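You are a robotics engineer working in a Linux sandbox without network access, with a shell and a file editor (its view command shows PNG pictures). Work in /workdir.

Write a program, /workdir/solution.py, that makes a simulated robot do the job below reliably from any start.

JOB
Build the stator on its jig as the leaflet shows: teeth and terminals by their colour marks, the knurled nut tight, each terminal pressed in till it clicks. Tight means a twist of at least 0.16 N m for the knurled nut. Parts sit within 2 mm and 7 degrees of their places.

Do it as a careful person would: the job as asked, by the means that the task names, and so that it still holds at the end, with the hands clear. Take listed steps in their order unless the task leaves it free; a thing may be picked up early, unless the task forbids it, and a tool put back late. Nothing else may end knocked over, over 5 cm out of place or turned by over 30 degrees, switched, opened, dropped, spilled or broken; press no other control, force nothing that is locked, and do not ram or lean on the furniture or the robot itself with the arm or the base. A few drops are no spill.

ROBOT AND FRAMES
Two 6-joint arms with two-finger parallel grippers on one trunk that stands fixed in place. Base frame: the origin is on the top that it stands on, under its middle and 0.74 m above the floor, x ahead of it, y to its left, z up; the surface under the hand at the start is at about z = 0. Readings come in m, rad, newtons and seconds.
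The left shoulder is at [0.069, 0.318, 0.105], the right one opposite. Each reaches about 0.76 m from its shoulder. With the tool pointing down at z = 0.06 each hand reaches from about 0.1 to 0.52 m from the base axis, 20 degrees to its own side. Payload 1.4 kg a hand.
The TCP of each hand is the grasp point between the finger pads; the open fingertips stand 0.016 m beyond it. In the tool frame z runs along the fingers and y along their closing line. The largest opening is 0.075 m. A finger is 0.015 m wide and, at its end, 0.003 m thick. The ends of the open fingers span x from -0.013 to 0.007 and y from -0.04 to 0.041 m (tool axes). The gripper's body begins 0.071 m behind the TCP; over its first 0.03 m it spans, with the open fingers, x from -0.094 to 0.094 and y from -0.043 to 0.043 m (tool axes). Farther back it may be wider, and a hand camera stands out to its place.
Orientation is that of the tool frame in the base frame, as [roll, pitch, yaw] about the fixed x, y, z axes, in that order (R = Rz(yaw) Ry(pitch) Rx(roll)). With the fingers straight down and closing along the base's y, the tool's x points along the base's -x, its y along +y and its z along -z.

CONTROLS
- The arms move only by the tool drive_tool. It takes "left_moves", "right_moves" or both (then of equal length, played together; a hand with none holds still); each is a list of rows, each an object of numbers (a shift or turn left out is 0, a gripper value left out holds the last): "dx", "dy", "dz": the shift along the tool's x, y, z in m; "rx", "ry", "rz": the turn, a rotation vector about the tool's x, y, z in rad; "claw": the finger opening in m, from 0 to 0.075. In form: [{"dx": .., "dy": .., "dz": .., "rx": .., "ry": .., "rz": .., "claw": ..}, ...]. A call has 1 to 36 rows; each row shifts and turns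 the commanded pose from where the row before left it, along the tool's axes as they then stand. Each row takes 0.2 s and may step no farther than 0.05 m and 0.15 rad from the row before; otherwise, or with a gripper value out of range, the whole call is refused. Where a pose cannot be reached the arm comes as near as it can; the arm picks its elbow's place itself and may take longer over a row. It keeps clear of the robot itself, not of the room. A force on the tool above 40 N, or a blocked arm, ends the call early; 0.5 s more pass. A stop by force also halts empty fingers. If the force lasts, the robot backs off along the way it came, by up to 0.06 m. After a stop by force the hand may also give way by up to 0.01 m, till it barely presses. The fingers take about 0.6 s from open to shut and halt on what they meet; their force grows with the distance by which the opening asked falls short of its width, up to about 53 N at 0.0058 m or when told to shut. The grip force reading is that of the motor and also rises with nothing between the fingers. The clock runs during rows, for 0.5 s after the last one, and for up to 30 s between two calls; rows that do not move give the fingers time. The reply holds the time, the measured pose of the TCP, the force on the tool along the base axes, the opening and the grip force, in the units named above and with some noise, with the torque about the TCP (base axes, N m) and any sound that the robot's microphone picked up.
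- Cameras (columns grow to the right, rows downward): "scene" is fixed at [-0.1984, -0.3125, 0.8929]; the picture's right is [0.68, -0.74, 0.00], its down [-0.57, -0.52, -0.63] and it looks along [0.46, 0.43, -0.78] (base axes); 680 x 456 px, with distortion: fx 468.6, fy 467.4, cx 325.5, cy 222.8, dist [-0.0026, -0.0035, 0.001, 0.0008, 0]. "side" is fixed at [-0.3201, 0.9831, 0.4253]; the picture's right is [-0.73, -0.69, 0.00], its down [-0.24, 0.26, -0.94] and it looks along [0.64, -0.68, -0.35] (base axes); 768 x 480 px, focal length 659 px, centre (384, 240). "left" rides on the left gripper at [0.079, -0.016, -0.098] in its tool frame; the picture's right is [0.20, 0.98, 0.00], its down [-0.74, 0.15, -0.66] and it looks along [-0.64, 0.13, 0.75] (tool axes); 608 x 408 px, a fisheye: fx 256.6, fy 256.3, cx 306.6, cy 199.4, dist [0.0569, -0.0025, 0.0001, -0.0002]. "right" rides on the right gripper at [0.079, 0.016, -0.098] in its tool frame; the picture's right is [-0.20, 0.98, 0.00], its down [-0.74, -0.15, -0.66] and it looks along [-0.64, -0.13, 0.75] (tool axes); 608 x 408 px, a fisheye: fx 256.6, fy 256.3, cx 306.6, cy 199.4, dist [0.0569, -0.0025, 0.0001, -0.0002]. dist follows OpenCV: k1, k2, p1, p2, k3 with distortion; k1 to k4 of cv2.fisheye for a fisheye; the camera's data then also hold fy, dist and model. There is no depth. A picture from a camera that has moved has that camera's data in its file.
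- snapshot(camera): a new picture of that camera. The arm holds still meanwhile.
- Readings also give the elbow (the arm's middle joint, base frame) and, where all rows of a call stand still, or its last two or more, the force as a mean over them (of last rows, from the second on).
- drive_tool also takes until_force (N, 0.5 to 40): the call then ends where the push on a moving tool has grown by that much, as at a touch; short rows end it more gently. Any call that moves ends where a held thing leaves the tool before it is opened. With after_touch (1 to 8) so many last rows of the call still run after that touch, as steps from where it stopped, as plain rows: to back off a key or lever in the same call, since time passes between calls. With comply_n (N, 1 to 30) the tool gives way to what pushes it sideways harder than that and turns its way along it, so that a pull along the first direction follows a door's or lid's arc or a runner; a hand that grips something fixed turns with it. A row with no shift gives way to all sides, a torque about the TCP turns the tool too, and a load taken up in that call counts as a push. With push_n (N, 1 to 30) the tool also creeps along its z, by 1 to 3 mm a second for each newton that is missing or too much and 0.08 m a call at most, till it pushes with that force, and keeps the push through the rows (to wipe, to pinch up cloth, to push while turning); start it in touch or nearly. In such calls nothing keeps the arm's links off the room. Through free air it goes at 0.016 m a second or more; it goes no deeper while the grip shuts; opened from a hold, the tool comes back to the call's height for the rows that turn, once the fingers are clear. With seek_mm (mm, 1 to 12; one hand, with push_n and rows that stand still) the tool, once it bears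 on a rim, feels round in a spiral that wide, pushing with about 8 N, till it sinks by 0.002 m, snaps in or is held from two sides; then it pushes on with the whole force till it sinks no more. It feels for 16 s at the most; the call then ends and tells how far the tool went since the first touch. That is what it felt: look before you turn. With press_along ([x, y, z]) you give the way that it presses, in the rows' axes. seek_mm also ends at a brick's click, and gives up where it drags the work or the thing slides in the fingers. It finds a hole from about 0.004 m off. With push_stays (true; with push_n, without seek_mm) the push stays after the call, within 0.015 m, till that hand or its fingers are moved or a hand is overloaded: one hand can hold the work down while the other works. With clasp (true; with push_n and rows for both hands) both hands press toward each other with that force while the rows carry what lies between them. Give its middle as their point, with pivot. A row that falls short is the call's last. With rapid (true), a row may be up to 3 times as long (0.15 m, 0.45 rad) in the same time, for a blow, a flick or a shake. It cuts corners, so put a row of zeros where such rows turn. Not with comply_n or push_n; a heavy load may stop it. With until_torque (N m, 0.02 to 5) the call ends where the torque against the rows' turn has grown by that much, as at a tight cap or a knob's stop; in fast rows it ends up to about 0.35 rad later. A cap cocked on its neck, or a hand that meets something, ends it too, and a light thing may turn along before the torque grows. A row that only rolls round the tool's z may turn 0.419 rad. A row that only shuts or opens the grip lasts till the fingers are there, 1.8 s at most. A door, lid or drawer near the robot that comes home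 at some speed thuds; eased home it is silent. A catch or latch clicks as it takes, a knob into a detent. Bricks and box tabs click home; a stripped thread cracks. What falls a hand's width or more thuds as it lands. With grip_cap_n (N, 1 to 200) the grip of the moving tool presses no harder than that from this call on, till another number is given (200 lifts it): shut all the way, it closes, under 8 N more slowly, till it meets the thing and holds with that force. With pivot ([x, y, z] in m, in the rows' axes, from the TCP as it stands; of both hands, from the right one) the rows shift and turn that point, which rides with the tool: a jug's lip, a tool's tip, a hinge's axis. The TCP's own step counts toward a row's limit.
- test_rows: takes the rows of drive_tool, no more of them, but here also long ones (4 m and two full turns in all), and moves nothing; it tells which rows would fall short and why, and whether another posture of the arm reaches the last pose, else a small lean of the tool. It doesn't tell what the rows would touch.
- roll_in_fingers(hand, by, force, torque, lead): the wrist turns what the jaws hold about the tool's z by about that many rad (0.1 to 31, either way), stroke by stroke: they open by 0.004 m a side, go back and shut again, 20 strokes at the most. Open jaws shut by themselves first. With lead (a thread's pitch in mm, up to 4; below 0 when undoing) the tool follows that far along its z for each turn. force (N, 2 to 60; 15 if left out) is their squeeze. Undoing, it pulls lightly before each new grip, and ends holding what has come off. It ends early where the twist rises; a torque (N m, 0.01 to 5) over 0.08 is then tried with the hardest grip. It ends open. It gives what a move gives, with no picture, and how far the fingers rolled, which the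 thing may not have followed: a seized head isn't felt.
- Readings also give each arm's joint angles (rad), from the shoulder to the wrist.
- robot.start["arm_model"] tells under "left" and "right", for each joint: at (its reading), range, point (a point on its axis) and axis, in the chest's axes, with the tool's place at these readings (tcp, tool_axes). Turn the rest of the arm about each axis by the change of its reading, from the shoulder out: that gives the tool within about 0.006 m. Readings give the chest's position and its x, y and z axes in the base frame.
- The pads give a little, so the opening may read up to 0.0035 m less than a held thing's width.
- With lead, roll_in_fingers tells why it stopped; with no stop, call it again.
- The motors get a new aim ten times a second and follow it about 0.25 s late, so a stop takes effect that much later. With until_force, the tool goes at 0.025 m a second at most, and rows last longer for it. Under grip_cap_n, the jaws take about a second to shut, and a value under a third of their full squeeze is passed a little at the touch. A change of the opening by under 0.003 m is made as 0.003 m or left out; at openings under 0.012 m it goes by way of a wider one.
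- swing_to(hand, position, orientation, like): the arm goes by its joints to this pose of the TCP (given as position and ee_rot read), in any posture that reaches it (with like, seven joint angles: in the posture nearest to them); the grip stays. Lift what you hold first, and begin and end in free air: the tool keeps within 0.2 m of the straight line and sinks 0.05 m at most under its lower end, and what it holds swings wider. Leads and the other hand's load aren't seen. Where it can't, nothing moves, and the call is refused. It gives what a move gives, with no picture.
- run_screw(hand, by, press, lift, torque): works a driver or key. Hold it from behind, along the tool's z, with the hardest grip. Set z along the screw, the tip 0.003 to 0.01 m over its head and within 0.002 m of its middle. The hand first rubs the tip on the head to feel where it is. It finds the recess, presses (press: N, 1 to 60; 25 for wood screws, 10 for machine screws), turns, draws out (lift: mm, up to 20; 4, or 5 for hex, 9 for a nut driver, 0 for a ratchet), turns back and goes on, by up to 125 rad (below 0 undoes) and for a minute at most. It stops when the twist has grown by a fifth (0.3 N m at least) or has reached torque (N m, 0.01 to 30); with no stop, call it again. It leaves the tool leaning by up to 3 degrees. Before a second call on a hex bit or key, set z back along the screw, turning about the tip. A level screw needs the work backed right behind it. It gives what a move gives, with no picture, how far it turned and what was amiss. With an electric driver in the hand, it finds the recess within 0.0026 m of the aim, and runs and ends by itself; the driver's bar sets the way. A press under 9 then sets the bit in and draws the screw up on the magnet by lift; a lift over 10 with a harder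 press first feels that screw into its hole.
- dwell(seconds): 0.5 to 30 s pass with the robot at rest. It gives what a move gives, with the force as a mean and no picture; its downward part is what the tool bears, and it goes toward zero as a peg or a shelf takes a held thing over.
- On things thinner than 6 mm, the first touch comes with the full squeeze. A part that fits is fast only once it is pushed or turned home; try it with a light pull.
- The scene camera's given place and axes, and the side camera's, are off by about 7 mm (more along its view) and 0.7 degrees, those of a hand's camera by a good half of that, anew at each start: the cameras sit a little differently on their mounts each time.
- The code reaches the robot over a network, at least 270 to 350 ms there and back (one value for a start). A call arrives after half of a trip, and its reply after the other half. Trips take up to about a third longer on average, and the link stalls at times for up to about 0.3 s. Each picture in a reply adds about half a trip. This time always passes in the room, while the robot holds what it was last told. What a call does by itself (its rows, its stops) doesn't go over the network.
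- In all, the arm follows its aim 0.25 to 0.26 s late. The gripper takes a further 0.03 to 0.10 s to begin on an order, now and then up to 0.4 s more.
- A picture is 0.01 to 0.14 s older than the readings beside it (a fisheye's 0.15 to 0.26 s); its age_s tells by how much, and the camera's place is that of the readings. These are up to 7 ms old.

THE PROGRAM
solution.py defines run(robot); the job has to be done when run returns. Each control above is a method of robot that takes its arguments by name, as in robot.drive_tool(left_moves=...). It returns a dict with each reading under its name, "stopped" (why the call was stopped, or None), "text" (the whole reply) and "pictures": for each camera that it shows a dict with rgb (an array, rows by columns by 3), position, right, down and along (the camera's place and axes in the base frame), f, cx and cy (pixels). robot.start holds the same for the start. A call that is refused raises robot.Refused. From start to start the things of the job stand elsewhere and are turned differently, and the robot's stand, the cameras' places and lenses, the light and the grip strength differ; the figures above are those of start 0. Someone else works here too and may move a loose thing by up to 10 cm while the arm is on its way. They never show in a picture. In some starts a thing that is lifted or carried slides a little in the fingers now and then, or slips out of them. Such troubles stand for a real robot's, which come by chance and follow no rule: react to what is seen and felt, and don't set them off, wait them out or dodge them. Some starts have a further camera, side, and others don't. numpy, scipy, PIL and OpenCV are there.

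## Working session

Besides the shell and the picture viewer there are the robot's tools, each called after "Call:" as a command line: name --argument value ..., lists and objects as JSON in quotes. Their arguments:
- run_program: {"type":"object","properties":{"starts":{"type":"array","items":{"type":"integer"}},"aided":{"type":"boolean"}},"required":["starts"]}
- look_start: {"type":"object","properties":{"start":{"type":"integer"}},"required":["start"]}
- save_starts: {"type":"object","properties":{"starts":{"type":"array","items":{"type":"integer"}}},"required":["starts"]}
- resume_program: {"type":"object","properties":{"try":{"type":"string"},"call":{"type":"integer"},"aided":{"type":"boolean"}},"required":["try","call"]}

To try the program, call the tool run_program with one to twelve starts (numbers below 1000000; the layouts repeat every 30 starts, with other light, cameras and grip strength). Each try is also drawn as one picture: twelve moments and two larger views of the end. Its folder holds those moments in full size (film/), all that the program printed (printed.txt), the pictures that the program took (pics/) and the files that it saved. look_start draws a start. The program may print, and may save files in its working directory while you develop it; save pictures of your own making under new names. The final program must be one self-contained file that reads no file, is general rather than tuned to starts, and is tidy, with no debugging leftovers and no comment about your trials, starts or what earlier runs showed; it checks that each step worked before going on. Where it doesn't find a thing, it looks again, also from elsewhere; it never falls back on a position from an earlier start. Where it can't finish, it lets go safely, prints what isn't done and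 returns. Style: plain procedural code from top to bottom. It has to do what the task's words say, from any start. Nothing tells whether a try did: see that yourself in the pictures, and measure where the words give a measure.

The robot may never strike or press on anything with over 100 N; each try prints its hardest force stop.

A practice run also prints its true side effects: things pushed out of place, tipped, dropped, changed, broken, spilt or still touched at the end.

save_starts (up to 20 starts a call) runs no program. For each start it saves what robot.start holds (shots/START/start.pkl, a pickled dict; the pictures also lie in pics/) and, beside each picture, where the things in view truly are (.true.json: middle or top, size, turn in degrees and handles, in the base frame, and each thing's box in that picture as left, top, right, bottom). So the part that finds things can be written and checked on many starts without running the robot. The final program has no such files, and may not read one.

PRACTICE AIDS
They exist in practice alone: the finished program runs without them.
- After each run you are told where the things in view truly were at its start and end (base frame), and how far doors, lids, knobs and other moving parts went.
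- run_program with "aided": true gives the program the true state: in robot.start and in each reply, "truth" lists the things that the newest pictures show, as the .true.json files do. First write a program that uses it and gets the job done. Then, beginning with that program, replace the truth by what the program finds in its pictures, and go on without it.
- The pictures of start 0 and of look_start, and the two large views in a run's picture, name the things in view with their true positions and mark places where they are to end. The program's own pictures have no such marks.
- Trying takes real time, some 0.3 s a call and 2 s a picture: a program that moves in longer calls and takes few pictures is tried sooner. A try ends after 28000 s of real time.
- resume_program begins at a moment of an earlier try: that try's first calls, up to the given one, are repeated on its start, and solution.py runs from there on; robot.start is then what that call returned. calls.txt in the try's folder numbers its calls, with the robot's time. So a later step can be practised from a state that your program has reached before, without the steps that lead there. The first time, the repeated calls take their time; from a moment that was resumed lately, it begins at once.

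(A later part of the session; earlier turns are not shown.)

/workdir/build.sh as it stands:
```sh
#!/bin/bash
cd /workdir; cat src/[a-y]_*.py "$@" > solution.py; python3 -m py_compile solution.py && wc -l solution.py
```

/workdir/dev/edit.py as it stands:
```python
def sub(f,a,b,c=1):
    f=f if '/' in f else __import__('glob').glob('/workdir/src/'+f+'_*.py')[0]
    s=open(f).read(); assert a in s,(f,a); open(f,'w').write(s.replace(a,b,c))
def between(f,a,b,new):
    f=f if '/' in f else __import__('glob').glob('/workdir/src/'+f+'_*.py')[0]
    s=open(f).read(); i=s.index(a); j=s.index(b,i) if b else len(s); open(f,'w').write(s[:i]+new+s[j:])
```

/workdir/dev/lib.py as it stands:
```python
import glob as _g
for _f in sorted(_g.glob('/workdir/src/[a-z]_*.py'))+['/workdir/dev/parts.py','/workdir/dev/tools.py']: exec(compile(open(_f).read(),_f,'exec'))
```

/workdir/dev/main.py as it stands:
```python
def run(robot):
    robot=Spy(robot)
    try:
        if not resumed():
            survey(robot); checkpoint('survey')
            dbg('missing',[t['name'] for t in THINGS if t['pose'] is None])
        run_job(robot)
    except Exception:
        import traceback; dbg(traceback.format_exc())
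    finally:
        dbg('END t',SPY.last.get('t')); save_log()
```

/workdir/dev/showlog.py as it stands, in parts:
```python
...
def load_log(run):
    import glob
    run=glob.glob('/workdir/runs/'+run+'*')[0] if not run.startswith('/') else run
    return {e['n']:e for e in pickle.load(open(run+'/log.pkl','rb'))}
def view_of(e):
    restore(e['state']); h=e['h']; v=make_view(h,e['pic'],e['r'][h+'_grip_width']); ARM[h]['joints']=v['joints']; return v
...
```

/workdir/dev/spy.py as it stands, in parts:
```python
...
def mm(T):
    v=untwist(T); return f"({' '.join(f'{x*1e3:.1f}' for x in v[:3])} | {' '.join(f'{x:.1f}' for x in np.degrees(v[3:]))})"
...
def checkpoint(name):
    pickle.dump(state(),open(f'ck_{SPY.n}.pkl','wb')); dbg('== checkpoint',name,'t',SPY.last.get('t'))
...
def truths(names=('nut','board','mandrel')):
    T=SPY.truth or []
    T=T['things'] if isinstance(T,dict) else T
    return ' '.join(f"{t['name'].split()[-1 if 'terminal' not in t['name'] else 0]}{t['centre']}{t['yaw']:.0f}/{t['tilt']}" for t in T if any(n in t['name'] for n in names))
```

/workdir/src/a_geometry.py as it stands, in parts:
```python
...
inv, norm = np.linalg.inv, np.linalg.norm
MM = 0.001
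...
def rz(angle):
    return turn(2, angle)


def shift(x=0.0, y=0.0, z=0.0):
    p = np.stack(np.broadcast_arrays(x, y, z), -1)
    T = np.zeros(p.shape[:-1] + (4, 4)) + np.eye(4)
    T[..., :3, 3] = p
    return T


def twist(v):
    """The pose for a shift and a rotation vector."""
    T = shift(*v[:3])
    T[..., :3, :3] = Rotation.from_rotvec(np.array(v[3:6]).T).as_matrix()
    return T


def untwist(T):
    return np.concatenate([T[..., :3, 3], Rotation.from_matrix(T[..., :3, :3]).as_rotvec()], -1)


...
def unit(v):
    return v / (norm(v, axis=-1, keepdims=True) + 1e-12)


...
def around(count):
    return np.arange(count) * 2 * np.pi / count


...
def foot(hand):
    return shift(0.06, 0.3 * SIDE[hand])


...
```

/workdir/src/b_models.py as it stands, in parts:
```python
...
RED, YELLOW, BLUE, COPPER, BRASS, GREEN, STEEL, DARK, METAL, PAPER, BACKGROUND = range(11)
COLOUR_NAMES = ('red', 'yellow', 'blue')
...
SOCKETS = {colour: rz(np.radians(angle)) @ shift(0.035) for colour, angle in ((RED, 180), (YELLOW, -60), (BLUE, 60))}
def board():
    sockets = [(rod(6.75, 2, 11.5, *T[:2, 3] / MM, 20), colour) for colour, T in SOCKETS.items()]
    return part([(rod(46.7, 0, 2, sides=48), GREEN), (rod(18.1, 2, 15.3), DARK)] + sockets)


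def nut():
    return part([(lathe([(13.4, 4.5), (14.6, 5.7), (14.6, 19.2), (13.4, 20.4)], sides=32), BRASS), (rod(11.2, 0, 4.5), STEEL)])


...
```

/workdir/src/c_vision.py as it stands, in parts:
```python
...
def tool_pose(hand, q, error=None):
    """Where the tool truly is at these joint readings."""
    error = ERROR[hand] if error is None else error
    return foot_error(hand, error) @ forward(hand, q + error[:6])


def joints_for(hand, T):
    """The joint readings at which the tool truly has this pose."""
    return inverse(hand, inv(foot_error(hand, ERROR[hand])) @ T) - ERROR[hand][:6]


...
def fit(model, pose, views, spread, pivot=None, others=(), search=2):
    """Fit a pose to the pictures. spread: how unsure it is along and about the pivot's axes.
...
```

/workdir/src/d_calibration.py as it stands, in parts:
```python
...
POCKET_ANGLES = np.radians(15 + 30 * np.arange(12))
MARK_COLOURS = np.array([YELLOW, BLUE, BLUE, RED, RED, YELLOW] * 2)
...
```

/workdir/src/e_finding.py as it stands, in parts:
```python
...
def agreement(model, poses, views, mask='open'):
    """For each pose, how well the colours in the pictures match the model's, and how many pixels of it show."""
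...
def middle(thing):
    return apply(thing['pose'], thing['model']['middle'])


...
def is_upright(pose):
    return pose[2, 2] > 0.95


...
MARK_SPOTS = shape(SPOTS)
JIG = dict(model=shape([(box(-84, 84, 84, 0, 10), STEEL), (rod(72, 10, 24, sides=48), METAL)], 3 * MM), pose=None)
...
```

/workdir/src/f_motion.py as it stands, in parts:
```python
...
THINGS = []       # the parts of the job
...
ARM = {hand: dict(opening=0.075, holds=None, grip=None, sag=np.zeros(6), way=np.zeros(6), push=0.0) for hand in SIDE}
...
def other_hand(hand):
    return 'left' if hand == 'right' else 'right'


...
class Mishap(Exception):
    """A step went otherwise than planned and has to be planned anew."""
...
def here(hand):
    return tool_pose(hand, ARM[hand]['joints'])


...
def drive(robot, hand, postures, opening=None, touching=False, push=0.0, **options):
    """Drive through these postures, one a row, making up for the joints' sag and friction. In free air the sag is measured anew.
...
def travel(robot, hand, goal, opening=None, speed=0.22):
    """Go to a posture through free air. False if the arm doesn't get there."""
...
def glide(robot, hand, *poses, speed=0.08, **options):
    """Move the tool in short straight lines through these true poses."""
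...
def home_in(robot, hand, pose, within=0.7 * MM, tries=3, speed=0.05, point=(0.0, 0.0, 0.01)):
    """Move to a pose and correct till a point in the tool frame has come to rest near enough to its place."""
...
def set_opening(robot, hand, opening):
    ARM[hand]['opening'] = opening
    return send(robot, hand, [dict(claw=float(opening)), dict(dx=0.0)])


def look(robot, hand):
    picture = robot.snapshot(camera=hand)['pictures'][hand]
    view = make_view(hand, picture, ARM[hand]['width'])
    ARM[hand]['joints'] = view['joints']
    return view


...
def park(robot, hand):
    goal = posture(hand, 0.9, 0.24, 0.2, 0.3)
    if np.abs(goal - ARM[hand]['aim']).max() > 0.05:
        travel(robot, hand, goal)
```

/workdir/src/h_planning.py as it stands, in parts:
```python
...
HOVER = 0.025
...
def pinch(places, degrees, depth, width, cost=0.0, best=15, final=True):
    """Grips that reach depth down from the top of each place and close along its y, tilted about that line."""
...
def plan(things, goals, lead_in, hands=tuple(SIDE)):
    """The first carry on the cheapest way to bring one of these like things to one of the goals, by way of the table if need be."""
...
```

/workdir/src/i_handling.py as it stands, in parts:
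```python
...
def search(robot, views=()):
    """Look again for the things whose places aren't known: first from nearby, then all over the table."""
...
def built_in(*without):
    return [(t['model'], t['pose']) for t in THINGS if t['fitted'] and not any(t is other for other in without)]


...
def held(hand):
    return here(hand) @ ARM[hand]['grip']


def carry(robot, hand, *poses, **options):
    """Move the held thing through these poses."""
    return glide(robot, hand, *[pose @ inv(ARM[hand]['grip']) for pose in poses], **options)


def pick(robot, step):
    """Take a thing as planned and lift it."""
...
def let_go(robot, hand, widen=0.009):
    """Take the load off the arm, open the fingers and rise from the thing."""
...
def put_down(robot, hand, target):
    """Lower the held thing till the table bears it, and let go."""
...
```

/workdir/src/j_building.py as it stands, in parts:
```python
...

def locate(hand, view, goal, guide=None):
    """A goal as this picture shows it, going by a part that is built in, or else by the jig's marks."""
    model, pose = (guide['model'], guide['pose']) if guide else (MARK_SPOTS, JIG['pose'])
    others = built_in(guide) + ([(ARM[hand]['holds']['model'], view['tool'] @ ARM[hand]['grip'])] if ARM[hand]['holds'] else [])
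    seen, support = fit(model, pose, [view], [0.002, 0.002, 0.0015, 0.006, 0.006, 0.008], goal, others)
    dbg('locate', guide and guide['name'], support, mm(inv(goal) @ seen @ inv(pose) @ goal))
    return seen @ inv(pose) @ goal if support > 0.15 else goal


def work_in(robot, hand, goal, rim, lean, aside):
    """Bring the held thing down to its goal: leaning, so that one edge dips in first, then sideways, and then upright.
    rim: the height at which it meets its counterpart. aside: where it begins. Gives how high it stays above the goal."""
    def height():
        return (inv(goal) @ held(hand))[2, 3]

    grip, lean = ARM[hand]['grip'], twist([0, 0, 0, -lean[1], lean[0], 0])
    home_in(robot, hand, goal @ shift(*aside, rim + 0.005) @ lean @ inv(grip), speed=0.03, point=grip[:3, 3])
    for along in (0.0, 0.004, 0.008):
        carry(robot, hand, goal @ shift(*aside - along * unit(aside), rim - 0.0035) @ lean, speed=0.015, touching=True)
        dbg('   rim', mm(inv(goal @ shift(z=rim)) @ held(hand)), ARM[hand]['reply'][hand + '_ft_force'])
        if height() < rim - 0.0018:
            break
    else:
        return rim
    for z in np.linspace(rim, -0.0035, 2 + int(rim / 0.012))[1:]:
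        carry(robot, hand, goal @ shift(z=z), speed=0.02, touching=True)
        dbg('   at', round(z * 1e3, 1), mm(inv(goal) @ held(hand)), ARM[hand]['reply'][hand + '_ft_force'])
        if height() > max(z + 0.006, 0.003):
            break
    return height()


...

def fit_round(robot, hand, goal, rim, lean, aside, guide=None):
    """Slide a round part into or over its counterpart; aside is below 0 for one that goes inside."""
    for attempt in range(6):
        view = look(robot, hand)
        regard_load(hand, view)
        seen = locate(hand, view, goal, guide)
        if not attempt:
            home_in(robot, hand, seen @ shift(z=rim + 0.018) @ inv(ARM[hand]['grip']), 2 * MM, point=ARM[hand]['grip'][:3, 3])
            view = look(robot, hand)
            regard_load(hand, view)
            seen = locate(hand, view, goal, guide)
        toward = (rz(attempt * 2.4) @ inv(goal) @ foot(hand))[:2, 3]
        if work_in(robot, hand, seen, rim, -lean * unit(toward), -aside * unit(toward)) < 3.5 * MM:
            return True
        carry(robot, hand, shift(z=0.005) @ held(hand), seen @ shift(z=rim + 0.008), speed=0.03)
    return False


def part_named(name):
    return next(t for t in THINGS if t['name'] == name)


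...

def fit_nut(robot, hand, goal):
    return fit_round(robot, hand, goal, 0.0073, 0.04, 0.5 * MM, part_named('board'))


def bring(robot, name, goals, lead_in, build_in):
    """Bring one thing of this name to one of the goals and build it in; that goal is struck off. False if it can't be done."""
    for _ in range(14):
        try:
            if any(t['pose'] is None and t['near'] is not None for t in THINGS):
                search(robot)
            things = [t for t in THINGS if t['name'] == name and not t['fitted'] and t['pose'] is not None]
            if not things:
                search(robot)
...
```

```bash
cd /workdir && export OMP_NUM_THREADS=1 OPENBLAS_NUM_THREADS=1 && cat > t37.py <<'E'
exec(open('/workdir/dev/showlog.py').read())
def dbg(*a): pass
for run,centre,ns in (('018',(0.2899,0.2248),None),('023',(0.2899,0.0250),None)):
    L=load_log(run)
    for n in [n for n in sorted(L) if n>(440 if run=='018' else 500)][:18]:
        e=L[n]; v=view_of(e); h=e['h']; T=e['truth']; T=T['things'] if isinstance(T,dict) else T
        b=[t for t in T if 'board' in t['name']][0]; board=part_named('board'); nut=part_named('nut')
        jig=JIG['pose']; others=built_in()
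        jig,s0=fit(MARK_SPOTS,jig,[v],[0.002,0.002,0.002,0.006,0.006,0.008],jig@shift(z=0.024),others)
        out=[]
        for zs in (0.0001,0.002):
            g=jig@shift(z=0.0759); p,s=fit(board['model'],g@rz(np.radians(b['yaw']+90)),[v],[0.002,0.002,zs,0.0005,0.0005,0.05],g,[(nut['model'],g@shift(z=0.02))])
            d=untwist(inv(g)@p); out.append((d[:3]*1e3-np.r_[(np.array(b['centre'][:2])-centre)*1e3,0]).round(1)); 
        dirn=(inv(jig)@v['camera'])[:3,3]
        print(run,n,round(s0,2),round(s,2),*out,round(np.degrees(d[5])-(b['yaw']+90+180)%360+180,1),'cam',(dirn*1e3).round(),mm(inv(JIG['pose'])@jig),b['foot_top_z'])
E
python3 t37.py
```

```text
018 446 0.61 0.62 [ 0.2 -0.4  0.1] [ 0.  -0.5  1. ] -0.1 cam [-70. -56. 232.] (-1.0 -0.4 1.2 | -0.0 0.0 -0.0) [0.077, 0.092]
018 449 0.71 0.51 [-0.4  0.3  0.1] [-0.5  0.5  1.1] -0.4 cam [-22.  85. 224.] (-1.1 0.3 1.2 | -0.0 0.1 -0.1) [0.077, 0.092]
018 457 0.69 0.5 [-0.3 -0.1  0.1] [-0.4  0.2  1.1] -0.4 cam [-22.  87. 225.] (-1.2 0.3 1.2 | -0.0 0.0 -0.1) [0.077, 0.092]
018 464 0.62 0.54 [0.3 0.2 0.1] [0.2 0.3 0.6] 0.2 cam [-21.  85. 223.] (-1.4 0.8 1.6 | -0.0 0.1 -0.0) [0.077, 0.092]
018 470 0.64 0.53 [0.3 0.2 0.1] [0.3 0.3 0.7] -0.2 cam [-22.  85. 223.] (-1.4 0.4 1.6 | -0.0 0.1 -0.1) [0.077, 0.092]
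018 478 0.65 0.59 [0.4 0.3 0.1] [0.3 0.5 1. ] 0.1 cam [-21.  85. 224.] (-1.3 0.5 1.4 | -0.0 0.0 -0.1) [0.077, 0.092]
018 486 0.72 0.51 [ 0.7 -0.1  0.1] [0.6 0.2 1.1] 0.6 cam [-21.  85. 223.] (-1.3 0.7 1.4 | -0.0 0.0 -0.0) [0.077, 0.092]
018 493 0.68 0.53 [-0.3 -0.1  0.1] [-0.4  0.1  1. ] 0.1 cam [-22.  86. 223.] (-1.3 0.5 1.5 | -0.0 0.0 -0.2) [0.077, 0.092]
018 499 0.66 0.58 [-0.2  0.1  0.1] [-0.3  0.4  1. ] -0.3 cam [-22.  86. 223.] (-1.5 0.7 1.3 | -0.0 0.1 -0.1) [0.077, 0.092]
018 506 0.66 0.54 [0.3 0.  0.1] [0.2 0.3 0.9] -0.2 cam [-22.  85. 223.] (-1.5 0.4 1.3 | -0.0 0.0 -0.1) [0.077, 0.092]
018 512 0.6 0.55 [-0.1  0.1  0.1] [-0.2  0.3  0.7] 0.0 cam [-23.  85. 222.] (-1.4 0.7 1.6 | -0.0 0.0 -0.1) [0.077, 0.092]
018 518 0.68 0.53 [0.5 0.1 0.1] [0.4 0.3 0.8] -0.3 cam [-22.  86. 224.] (-1.5 0.5 1.4 | -0.0 0.1 -0.1) [0.077, 0.092]
018 525 0.63 0.58 [0.4 0.  0.1] [0.4 0.1 0.4] -0.4 cam [-23.  86. 222.] (-1.2 0.7 1.5 | -0.0 0.0 -0.1) [0.077, 0.092]
018 533 0.67 0.59 [0.6 0.2 0.1] [0.5 0.4 0.9] -0.6 cam [-23.  85. 222.] (-1.7 0.3 1.4 | -0.0 0.1 -0.1) [0.077, 0.092]
018 541 0.65 0.54 [0.5 0.2 0.1] [0.4 0.4 0.8] -0.1 cam [-23.  87. 223.] (-1.4 0.1 1.7 | -0.0 0.0 -0.1) [0.077, 0.092]
018 548 0.74 0.56 [ 0.5 -0.1  0.1] [0.4 0.1 0.8] -0.4 cam [-22.  85. 223.] (-1.5 0.4 1.4 | -0.0 0.0 -0.1) [0.077, 0.092]
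023 502 0.65 0.59 [-0.1 -0.   0.1] [-0.1 -0.3  1.2] -0.0 cam [-27. -80. 237.] (-0.5 0.4 2.3 | -0.0 0.0 0.0) [0.077, 0.092]
023 504 0.63 0.58 [ 0.  -0.   0.1] [ 0.  -0.3  1.1] -0.1 cam [-29. -80. 243.] (-2.1 -0.8 2.2 | -0.0 0.0 -0.1) [0.077, 0.092]
023 514 0.6 0.62 [-0.   0.1  0.2] [-0.1 -0.2  0.9] -0.1 cam [-47. -78. 227.] (-2.3 -0.5 1.9 | -0.0 0.0 -0.0) [0.077, 0.092]
023 521 0.5 0.47 [-0.  -0.4  0.1] [ 0.3 -0.3  0.8] -0.3 cam [ 73.  57. 204.] (-0.7 1.1 2.1 | 0.1 0.0 0.2) [0.077, 0.092]
023 528 0.46 0.47 [ 0.1 -0.7  0.1] [ 0.2 -0.6  0.4] -0.4 cam [ 73.  56. 203.] (-1.3 0.5 2.6 | 0.1 0.0 0.1) [0.077, 0.092]
023 536 0.49 0.51 [-0.6  0.2  0.2] [-0.4  0.4  0.8] 0.1 cam [ 73.  56. 204.] (-0.9 0.2 2.0 | 0.1 -0.0 0.1) [0.077, 0.092]
023 543 0.49 0.51 [-0.3  0.3  0. ] [-0.3  0.3  0.1] -0.0 cam [ 73.  56. 204.] (-0.5 0.5 2.5 | 0.1 -0.0 0.2) [0.077, 0.092]
023 551 0.46 0.48 [-0.   0.2  0.1] [0.1 0.2 0.4] -0.4 cam [ 74.  57. 201.] (-0.0 1.5 2.6 | 0.1 -0.0 0.2) [0.077, 0.092]
023 558 0.47 0.47 [-0.1 -0.8  0.1] [ 0.  -0.8  0.5] 0.5 cam [ 74.  58. 204.] (0.2 1.5 2.5 | 0.0 -0.0 0.1) [0.077, 0.092]
023 565 0.47 0.49 [-0.1 -0.6  0.1] [ 0.  -0.5  0.3] 0.3 cam [ 73.  56. 202.] (0.3 2.1 2.4 | 0.1 0.0 0.3) [0.077, 0.092]
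023 588 0.45 0.49 [ 0.1 -0.2  0.1] [ 0.3 -0.2  0.5] -0.4 cam [ 73.  57. 202.] (0.6 2.1 2.3 | 0.1 0.0 0.3) [0.077, 0.092]
023 630 0.47 0.48 [-0.8 -0.2  0.1] [-0.7 -0.2  0.4] -0.0 cam [ 73.  56. 202.] (0.4 2.3 2.5 | 0.1 -0.0 0.3) [0.077, 0.092]
023 671 0.5 0.46 [-0.7 -0.2  0.1] [-0.5 -0.1  0.5] 0.4 cam [ 75.  60. 204.] (0.4 1.7 2.4 | 0.1 0.0 0.2) [0.077, 0.092]
023 704 0.61 0.51 [-0.4 -0.4  0.1] [-0.4 -0.1  0.6] 0.1 cam [ 19.  91. 202.] (-2.8 0.2 0.1 | 0.0 0.2 -0.1) [0.077, 0.092]
023 706 0.56 0.49 [ 0.  -0.5  0. ] [-0.  -0.5  0. ] -0.3 cam [ 30.  88. 201.] (-5.7 0.6 -2.2 | -0.0 0.1 -0.0) [0.077, 0.092]
023 708 0.53 0.5 [ 0.9 -0.5  0. ] [ 0.9 -0.5  0.1] -0.8 cam [ 38.  85. 201.] (-5.5 0.6 -2.2 | -0.0 0.0 0.1) [0.077, 0.092]
023 710 0.51 0.51 [ 0.8 -0.3  0. ] [ 0.8 -0.3 -0. ] -0.5 cam [ 46.  81. 200.] (-4.4 1.8 -2.2 | 0.0 0.1 0.1) [0.077, 0.092]
023 712 0.57 0.47 [ 0.4 -0.1  0. ] [ 0.4 -0.1 -0. ] 0.1 cam [ 54.  77. 200.] (-5.2 1.0 -2.1 | 0.0 0.2 -0.1) [0.077, 0.092]
```

```bash
cd /workdir && python3 - <<'E'
exec(open('/workdir/dev/edit.py').read())
between('j','def bring(robot',None,'')
between('j','def fit_nut(robot',None,'''def regard_board(hand, view):
    """Measure the board against the jig's marks. Gives its place and its pose as this picture shows them."""
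    board, home = part_named('board'), JIG['pose'] @ BOARD_PLACE
    place = locate(hand, view, home)
    turned = place @ inv(home) @ board['pose'] @ rz(around(72))
    guess = turned[(agreement(board['model'], turned, [view])[0] + 0.03 * np.eye(72)[0]).argmax()]
    others = [(model, place @ inv(home) @ pose) for model, pose in built_in(board)] + in_hand(hand, view)
    seen, support = fit(board['model'], guess, [view], [0.0015, 0.0015, 0.0003, 0.001, 0.001, 0.04], guess, others)
    dbg('board', support, mm(inv(place) @ seen), truths())
    if support < 0.15:
        return place, place @ inv(home) @ board['pose']
    riders = [t for t in THINGS if t['fitted'] and t['kind'] in ('nut', 'terminal')]
    for thing in riders + [board]:
        thing['pose'] = home @ inv(place) @ seen @ inv(board['pose']) @ thing['pose']
    return place, seen


def locate_on_board(hand, view, goal):
    on_board = inv(part_named('board')['pose']) @ goal
    return regard_board(hand, view)[1] @ on_board


def fit_nut(robot, hand, goal):
    return fit_round(robot, hand, goal, 0.0065, 0.04, 0.5 * MM, locate_on_board)


def fit_terminal(robot, hand, goal):
    arm = ARM[hand]
    if not fit_round(robot, hand, goal, 0.007, 0.0, 0.5 * MM, locate_on_board, 0.005):
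        return False
    checkpoint('terminal in socket')
    robot.loud = True
    start = held(hand)
    for push in (6, 10, 14, 18, 22, 26, 30):
        reply = carry(robot, hand, start, touching=True, push=push)
        view = look(robot, hand)
        dbg('press', push, mm(inv(start) @ held(hand)), reply['text'].split('chest axes')[1][60:], truths(('terminal', 'board')))
    carry(robot, hand, start, touching=True)
    robot.loud = False
    return True
''')
between('j','def locate(hand','def work_in','''BOARD_PLACE = shift(z=0.0767)


def in_hand(hand, view):
    return [(ARM[hand]['holds']['model'], view['tool'] @ ARM[hand]['grip'])] if ARM[hand]['holds'] else []


def locate(hand, view, goal):
    """A goal as this picture shows it, going by the jig's marks."""
    seen, support = fit(MARK_SPOTS, JIG['pose'], [view], [0.002, 0.002, 0.002, 0.006, 0.006, 0.008], goal, built_in() + in_hand(hand, view))
    dbg('locate', support, mm(inv(goal) @ seen @ inv(JIG['pose']) @ goal))
    return seen @ inv(JIG['pose']) @ goal if support > 0.15 else goal


''')
sub('j',"aside, guide=None):","aside, find=locate, seated=0.0035):")
s=open('src/j_building.py').read().replace("seen = locate(hand, view, goal, guide)","seen = find(hand, view, goal)").replace("-aside * unit(toward)) < 3.5 * MM:","-aside * unit(toward)) < seated:")
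open('src/j_building.py','w').write(s)
E
cat > src/k_nut.py <<'E'


# ---------------------------------------------------------------- tightening the nut

PITCH, THREAD = 1.25 * MM, 7.5 * MM
STROKE = 1.7                   # how far the hand turns to either side
NUT_SEAT = shift(z=0.0153)     # on the board
NUT_HOLD = pinch(shift(z=0.0204)[None], [8], 0.0105, 0.0292)[0]['tool']


def round_nut(hand, seat, angle):
    """The tool's pose at the nut, turned clockwise by this angle from its middle position."""
    return shift(*seat[:3, 3]) @ rz(np.arctan2(*(inv(foot(hand)) @ seat)[[1, 0], 3]) - angle) @ NUT_HOLD


def board_error():
    """How far the board lies from its place, and how far it is turned."""
    off = untwist(inv(JIG['pose'] @ BOARD_PLACE) @ part_named('board')['pose'])
    return norm(off[:2]), off[5]


def swivel(robot, hand, angle, **options):
    """Turn the hand about the nut to this angle."""
    arm = ARM[hand]
    angles = np.linspace(arm['swivel'], angle, 2 + int(abs(angle - arm['swivel']) / 0.12))[1:]
    arm['swivel'] = angle
    return drive(robot, hand, joints_for(hand, round_nut(hand, arm['seat'], angles)), **options)


def reach_nut(robot, hand, angle):
    """Bring the open hand round the nut."""
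    arm = ARM[hand]
    arm.update(seat=part_named('board')['pose'] @ NUT_SEAT, swivel=angle)
    park(robot, other_hand(hand))
    travel(robot, hand, joints_for(hand, shift(z=HOVER) @ round_nut(hand, arm['seat'], angle)), 0.042)
    arm['seat'] = regard_board(hand, look(robot, hand))[1] @ NUT_SEAT
    glide(robot, hand, round_nut(hand, arm['seat'], angle), speed=0.04)


def grip_nut(robot, hand, angle):
    """Take the nut with the hand at this angle. Gives how high it stands over its seat."""
    arm, nut = ARM[hand], part_named('nut')
    if angle != arm['swivel']:
        swivel(robot, hand, angle)
    view = look(robot, hand)
    seat = regard_board(hand, view)[1] @ NUT_SEAT
    over = inv(part_named('board')['pose'] @ NUT_SEAT) @ nut['pose']
    seen, support = fit(nut['model'], seat @ shift(z=over[2, 3]), [view], [0.0005, 0.0005, 0.002, 0, 0, 0])
    dbg('nut', support, mm(inv(seat) @ seen))
    if support < 0.15:
        raise Mishap('the nut is not on its stud')
    height = (inv(seat) @ seen)[2, 3]
    nut['pose'], arm['seat'] = part_named('board')['pose'] @ NUT_SEAT @ shift(z=height), seen @ shift(z=-height)
    home_in(robot, hand, round_nut(hand, arm['seat'], angle), 1.2 * MM)
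    set_opening(robot, hand, 0.0)
    arm.update(holds=nut, grip=inv(here(hand)) @ arm['seat'] @ shift(z=height))
    return height


def release_nut(robot, hand):
    drive(robot, hand, ARM[hand]['aim'][None], touching=True)
    drive(robot, hand, ARM[hand]['joints'][None], touching=True)
    ARM[hand]['holds'] = None
    set_opening(robot, hand, 0.042)


def run_down(robot, hand):
    """Screw the nut down to just short of its seat. A push keeps the loose mandrel from turning along."""
    to_go, turned = THREAD / PITCH * 2 * np.pi - 0.4, board_error()[1]
    for _ in range(24):
        height = grip_nut(robot, hand, -STROKE)
        to_go = max(to_go, (height - 1.5 * MM) / PITCH * 2 * np.pi)
        if to_go <= 0 or abs(board_error()[1] - turned) > 0.15:
            return
        turned, stroke = board_error()[1], min(to_go, 2 * STROKE)
        swivel(robot, hand, stroke - STROKE, touching=True, push=15.0)
        to_go -= stroke
        release_nut(robot, hand)
    grip_nut(robot, hand, -STROKE)


def draw_up(robot, hand):
    """Turn the gripped nut on in small steps under a firm push, till the mandrel's friction on the jig gives way and the board follows.
    That takes 0.0085 N m for each newton that the mandrel bears. False if the stroke ends first."""
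    arm, angles = ARM[hand], [board_error()[1]] * 2
    while arm['swivel'] < STROKE:
        reply = swivel(robot, hand, arm['swivel'] + 0.07, touching=True, push=28.0)
        regard_board(hand, look(robot, hand))
        angles.append(board_error()[1])
        dbg('   draw', arm['swivel'], reply[hand + '_ft_force'], reply[hand + '_moment'][2], mm(inv(round_nut(hand, arm['seat'], arm['swivel'])) @ here(hand)))
        if np.sin(angles[-3] - angles[-1]) > 0.07:
            return reply[hand + '_ft_force'][2] > 18
    return False


def board_is_true(share=1.0):
    aside, turned = board_error()
    return aside < 0.8 * MM * share and abs(turned) < 0.014 * share


def true_board(robot, hand):
    """With the tight nut in the fingers, turn and shift the board to its place, easing the mandrel's weight off the jig."""
    arm = ARM[hand]
    swivel(robot, hand, np.clip(arm['swivel'] + board_error()[1], -STROKE, STROKE), touching=True)
    for _ in range(6):
        place, seen = regard_board(hand, look(robot, hand))
        if board_is_true(0.5) or abs(board_error()[1]) > 0.15:
            break
        off = untwist(inv(seen) @ place) * [1, 1, 0, 0, 0, 1]
        glide(robot, hand, seen @ twist(off) @ inv(seen) @ tool_pose(hand, arm['aim']), speed=0.02, touching=True, push=-2.0)
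    release_nut(robot, hand)
    regard_board(hand, look(robot, hand))


def tighten_nut(robot):
    hand = 'left' if JIG['pose'][1, 3] > 0 else 'right'
    reach_nut(robot, hand, -STROKE)
    run_down(robot, hand)
    checkpoint('run down')
    for _ in range(6):
        tight = draw_up(robot, hand)
        if tight:
            break
        release_nut(robot, hand)
        grip_nut(robot, hand, -STROKE)
    for _ in range(4):
        true_board(robot, hand)
        if board_is_true():
            break
        grip_nut(robot, hand, -board_error()[1] / 2)
    else:
        release_nut(robot, hand)
    glide(robot, hand, shift(z=HOVER) @ here(hand), speed=0.06)
    part_named('nut')['tight'] = tight
    checkpoint('tight')
    return tight
E
cat > src/l_job.py <<'E'


# ---------------------------------------------------------------- the job

def bring(robot, name, goals, lead_in, build_in):
    """Bring one thing of this name to one of the goals and build it in; that goal is struck off. False if it can't be done."""
    for _ in range(14):
        try:
            if any(t['pose'] is None and t['near'] is not None for t in THINGS):
                search(robot)
            things = [t for t in THINGS if t['name'] == name and not t['fitted'] and t['pose'] is not None]
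            if not things:
                search(robot)
                continue
            step = plan(things, goals, lead_in)
            if step is None:
                dbg('NO PLAN', name)
                return False
            hand, thing = step['hand'], step['thing']
            dbg('PLAN', hand, name, middle(thing).round(3), 'up' if is_upright(thing['pose']) else 'lying', int(step['grip'][1]), step['goal'], step['target'][:3, 3].round(3))
            pick(robot, step)
            if step['goal'] is None:
                put_down(robot, hand, step['target'])
                continue
            travel(robot, hand, joints_for(hand, step['target'] @ lead_in @ inv(ARM[hand]['grip'])))
            if build_in(robot, hand, step['target']):
                let_go(robot, hand)
                thing.update(pose=goals.pop(step['goal']), fitted=True)
                checkpoint('fitted ' + name)
                return True
            dbg('FAILED')
            return False
        except Mishap as mishap:
            print(mishap)
            dbg('MISHAP', mishap)
    return False


def run_job(robot):
    for colour in (RED, YELLOW, BLUE):
        goals = [JIG['pose'] @ rz(angle) @ shift(0.039, 0, 0.0154) for angle in POCKET_ANGLES[MARK_COLOURS == colour]]
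        goals = [g for g in goals if not any(t['fitted'] and norm(t['pose'] - g) < 0.01 for t in THINGS)]
        while goals:
            if not bring(robot, COLOUR_NAMES[colour] + ' tooth', goals, shift(0.025, 0, 0.025), fit_tooth):
                return
    jig, board = JIG['pose'], part_named('board')
    for name, goals, lead_in, build_in in (
            ('sleeve', jig @ rz(np.pi / 2 + around(2)) @ shift(z=0.024), shift(z=0.064), fit_sleeve),
            ('mandrel', jig @ rz(around(12)) @ shift(z=0.024), shift(z=0.064), fit_mandrel),
            ('board', [jig @ BOARD_PLACE @ rz(0.06)], shift(z=0.042), fit_board)):
        if not part_named(name)['fitted'] and not bring(robot, name, list(goals), lead_in, build_in):
            return
    if not part_named('nut')['fitted'] and not bring(robot, 'nut', list(board['pose'] @ NUT_SEAT @ shift(z=THREAD) @ rz(around(12))), shift(z=0.025), fit_nut):
        return
    if not part_named('nut').get('tight') and not tighten_nut(robot):
        return
    for colour in (BLUE, YELLOW, RED):
        name = COLOUR_NAMES[colour] + ' terminal'
        if not part_named(name)['fitted'] and not bring(robot, name, list(board['pose'] @ SOCKETS[colour] @ shift(z=0.0045) @ rz(around(24))), shift(z=0.025), fit_terminal):
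            return
E
./build.sh dev/spy.py dev/main.py
```

```text
1861 solution.py
```

Call:
resume_program --try "015_start2" --call 446 --aided true

```text
start 2: the program ran to its end; ended at 1633 s after 437 calls; force stops 1, the hardest at 40 N; side effects: none; picture: runs/024_start2/film.png
truly, at the start (base frame, m): red wound tooth middle [0.06, -0.123, 0.031], turned -10.0 degrees; red wound tooth middle [0.368, 0.187, 0.031], turned -6.0 degrees; yellow wound tooth middle [0.406, -0.209, 0.031], turned 67.0 degrees; yellow wound tooth middle [0.134, 0.163, 0.031], turned 54.0 degrees; blue wound tooth middle [0.398, -0.113, 0.031], turned 127.0 degrees; blue wound tooth middle [0.144, 0.264, 0.031], turned -148.0 degrees; red wound tooth middle [0.371, 0.138, 0.031], turned -49.0 degrees; red wound tooth middle [0.133, -0.117, 0.031], turned 14.0 degrees; yellow wound tooth middle [0.389, 0.065, 0.031], turned 100.0 degrees; yellow wound tooth middle [0.454, -0.163, 0.031], turned 37.0 degrees; blue wound tooth middle [0.428, -0.056, 0.031], turned 51.0 degrees; blue wound tooth middle [0.395, -0.161, 0.031], turned -24.0 degrees; stator sleeve middle [0.358, 0.463, 0.015], turned -155.0 degrees; centring mandrel middle [0.405, 0.308, 0.041], turned -67.0 degrees; connection board middle [0.522, -0.323, 0.008], turned -111.0 degrees; knurled nut middle [0.354, -0.222, 0.01], turned -104.0 degrees
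truly, at the end (base frame, m): red wound tooth middle [0.261, 0.054, 0.046], turned 135.0 degrees; yellow wound tooth middle [0.25, 0.014, 0.046], turned -164.0 degrees; blue wound tooth middle [0.279, -0.015, 0.046], turned -104.0 degrees; yellow wound tooth middle [0.25, 0.035, 0.046], turned 165.0 degrees; blue wound tooth middle [0.261, -0.004, 0.046], turned -134.0 degrees; stator sleeve middle [0.291, 0.025, 0.039], turned 90.0 degrees; centring mandrel middle [0.29, 0.026, 0.065], turned -54.0 degrees; connection board middle [0.29, 0.027, 0.084], turned -104.0 degrees; knurled nut middle [0.29, 0.026, 0.102], turned -69.0 degrees; red terminal middle [0.261, 0.004, 0.085], turned 26.0 degrees; yellow terminal middle [0.323, -0.087, 0.006], turned -178.0 degrees; blue terminal middle [0.316, 0.005, 0.085], turned -165.0 degrees; black tooth tray middle [0.26, -0.175, 0.007], turned -90.0 degrees; black tooth tray middle [0.26, 0.225, 0.007], turned -90.0 degrees; stator leaflet middle [0.615, 0.115, 0.133], turned -92.0 degrees; terminal holder middle [0.27, -0.34, 0.008], turned -90.0 degrees
the blue terminal lies otherwise than it seemed
the yellow terminal lies otherwise than it seemed
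the yellow terminal lies otherwise than it seemed
the yellow terminal lies otherwise than it seemed
the yellow terminal lies otherwise than it seemed
the fingers missed the red terminal
the red terminal lies otherwise than it seemed
the red terminal lies otherwise than it seemed
the red terminal lies otherwise than it seemed
the red terminal lies otherwise than it seemed
```

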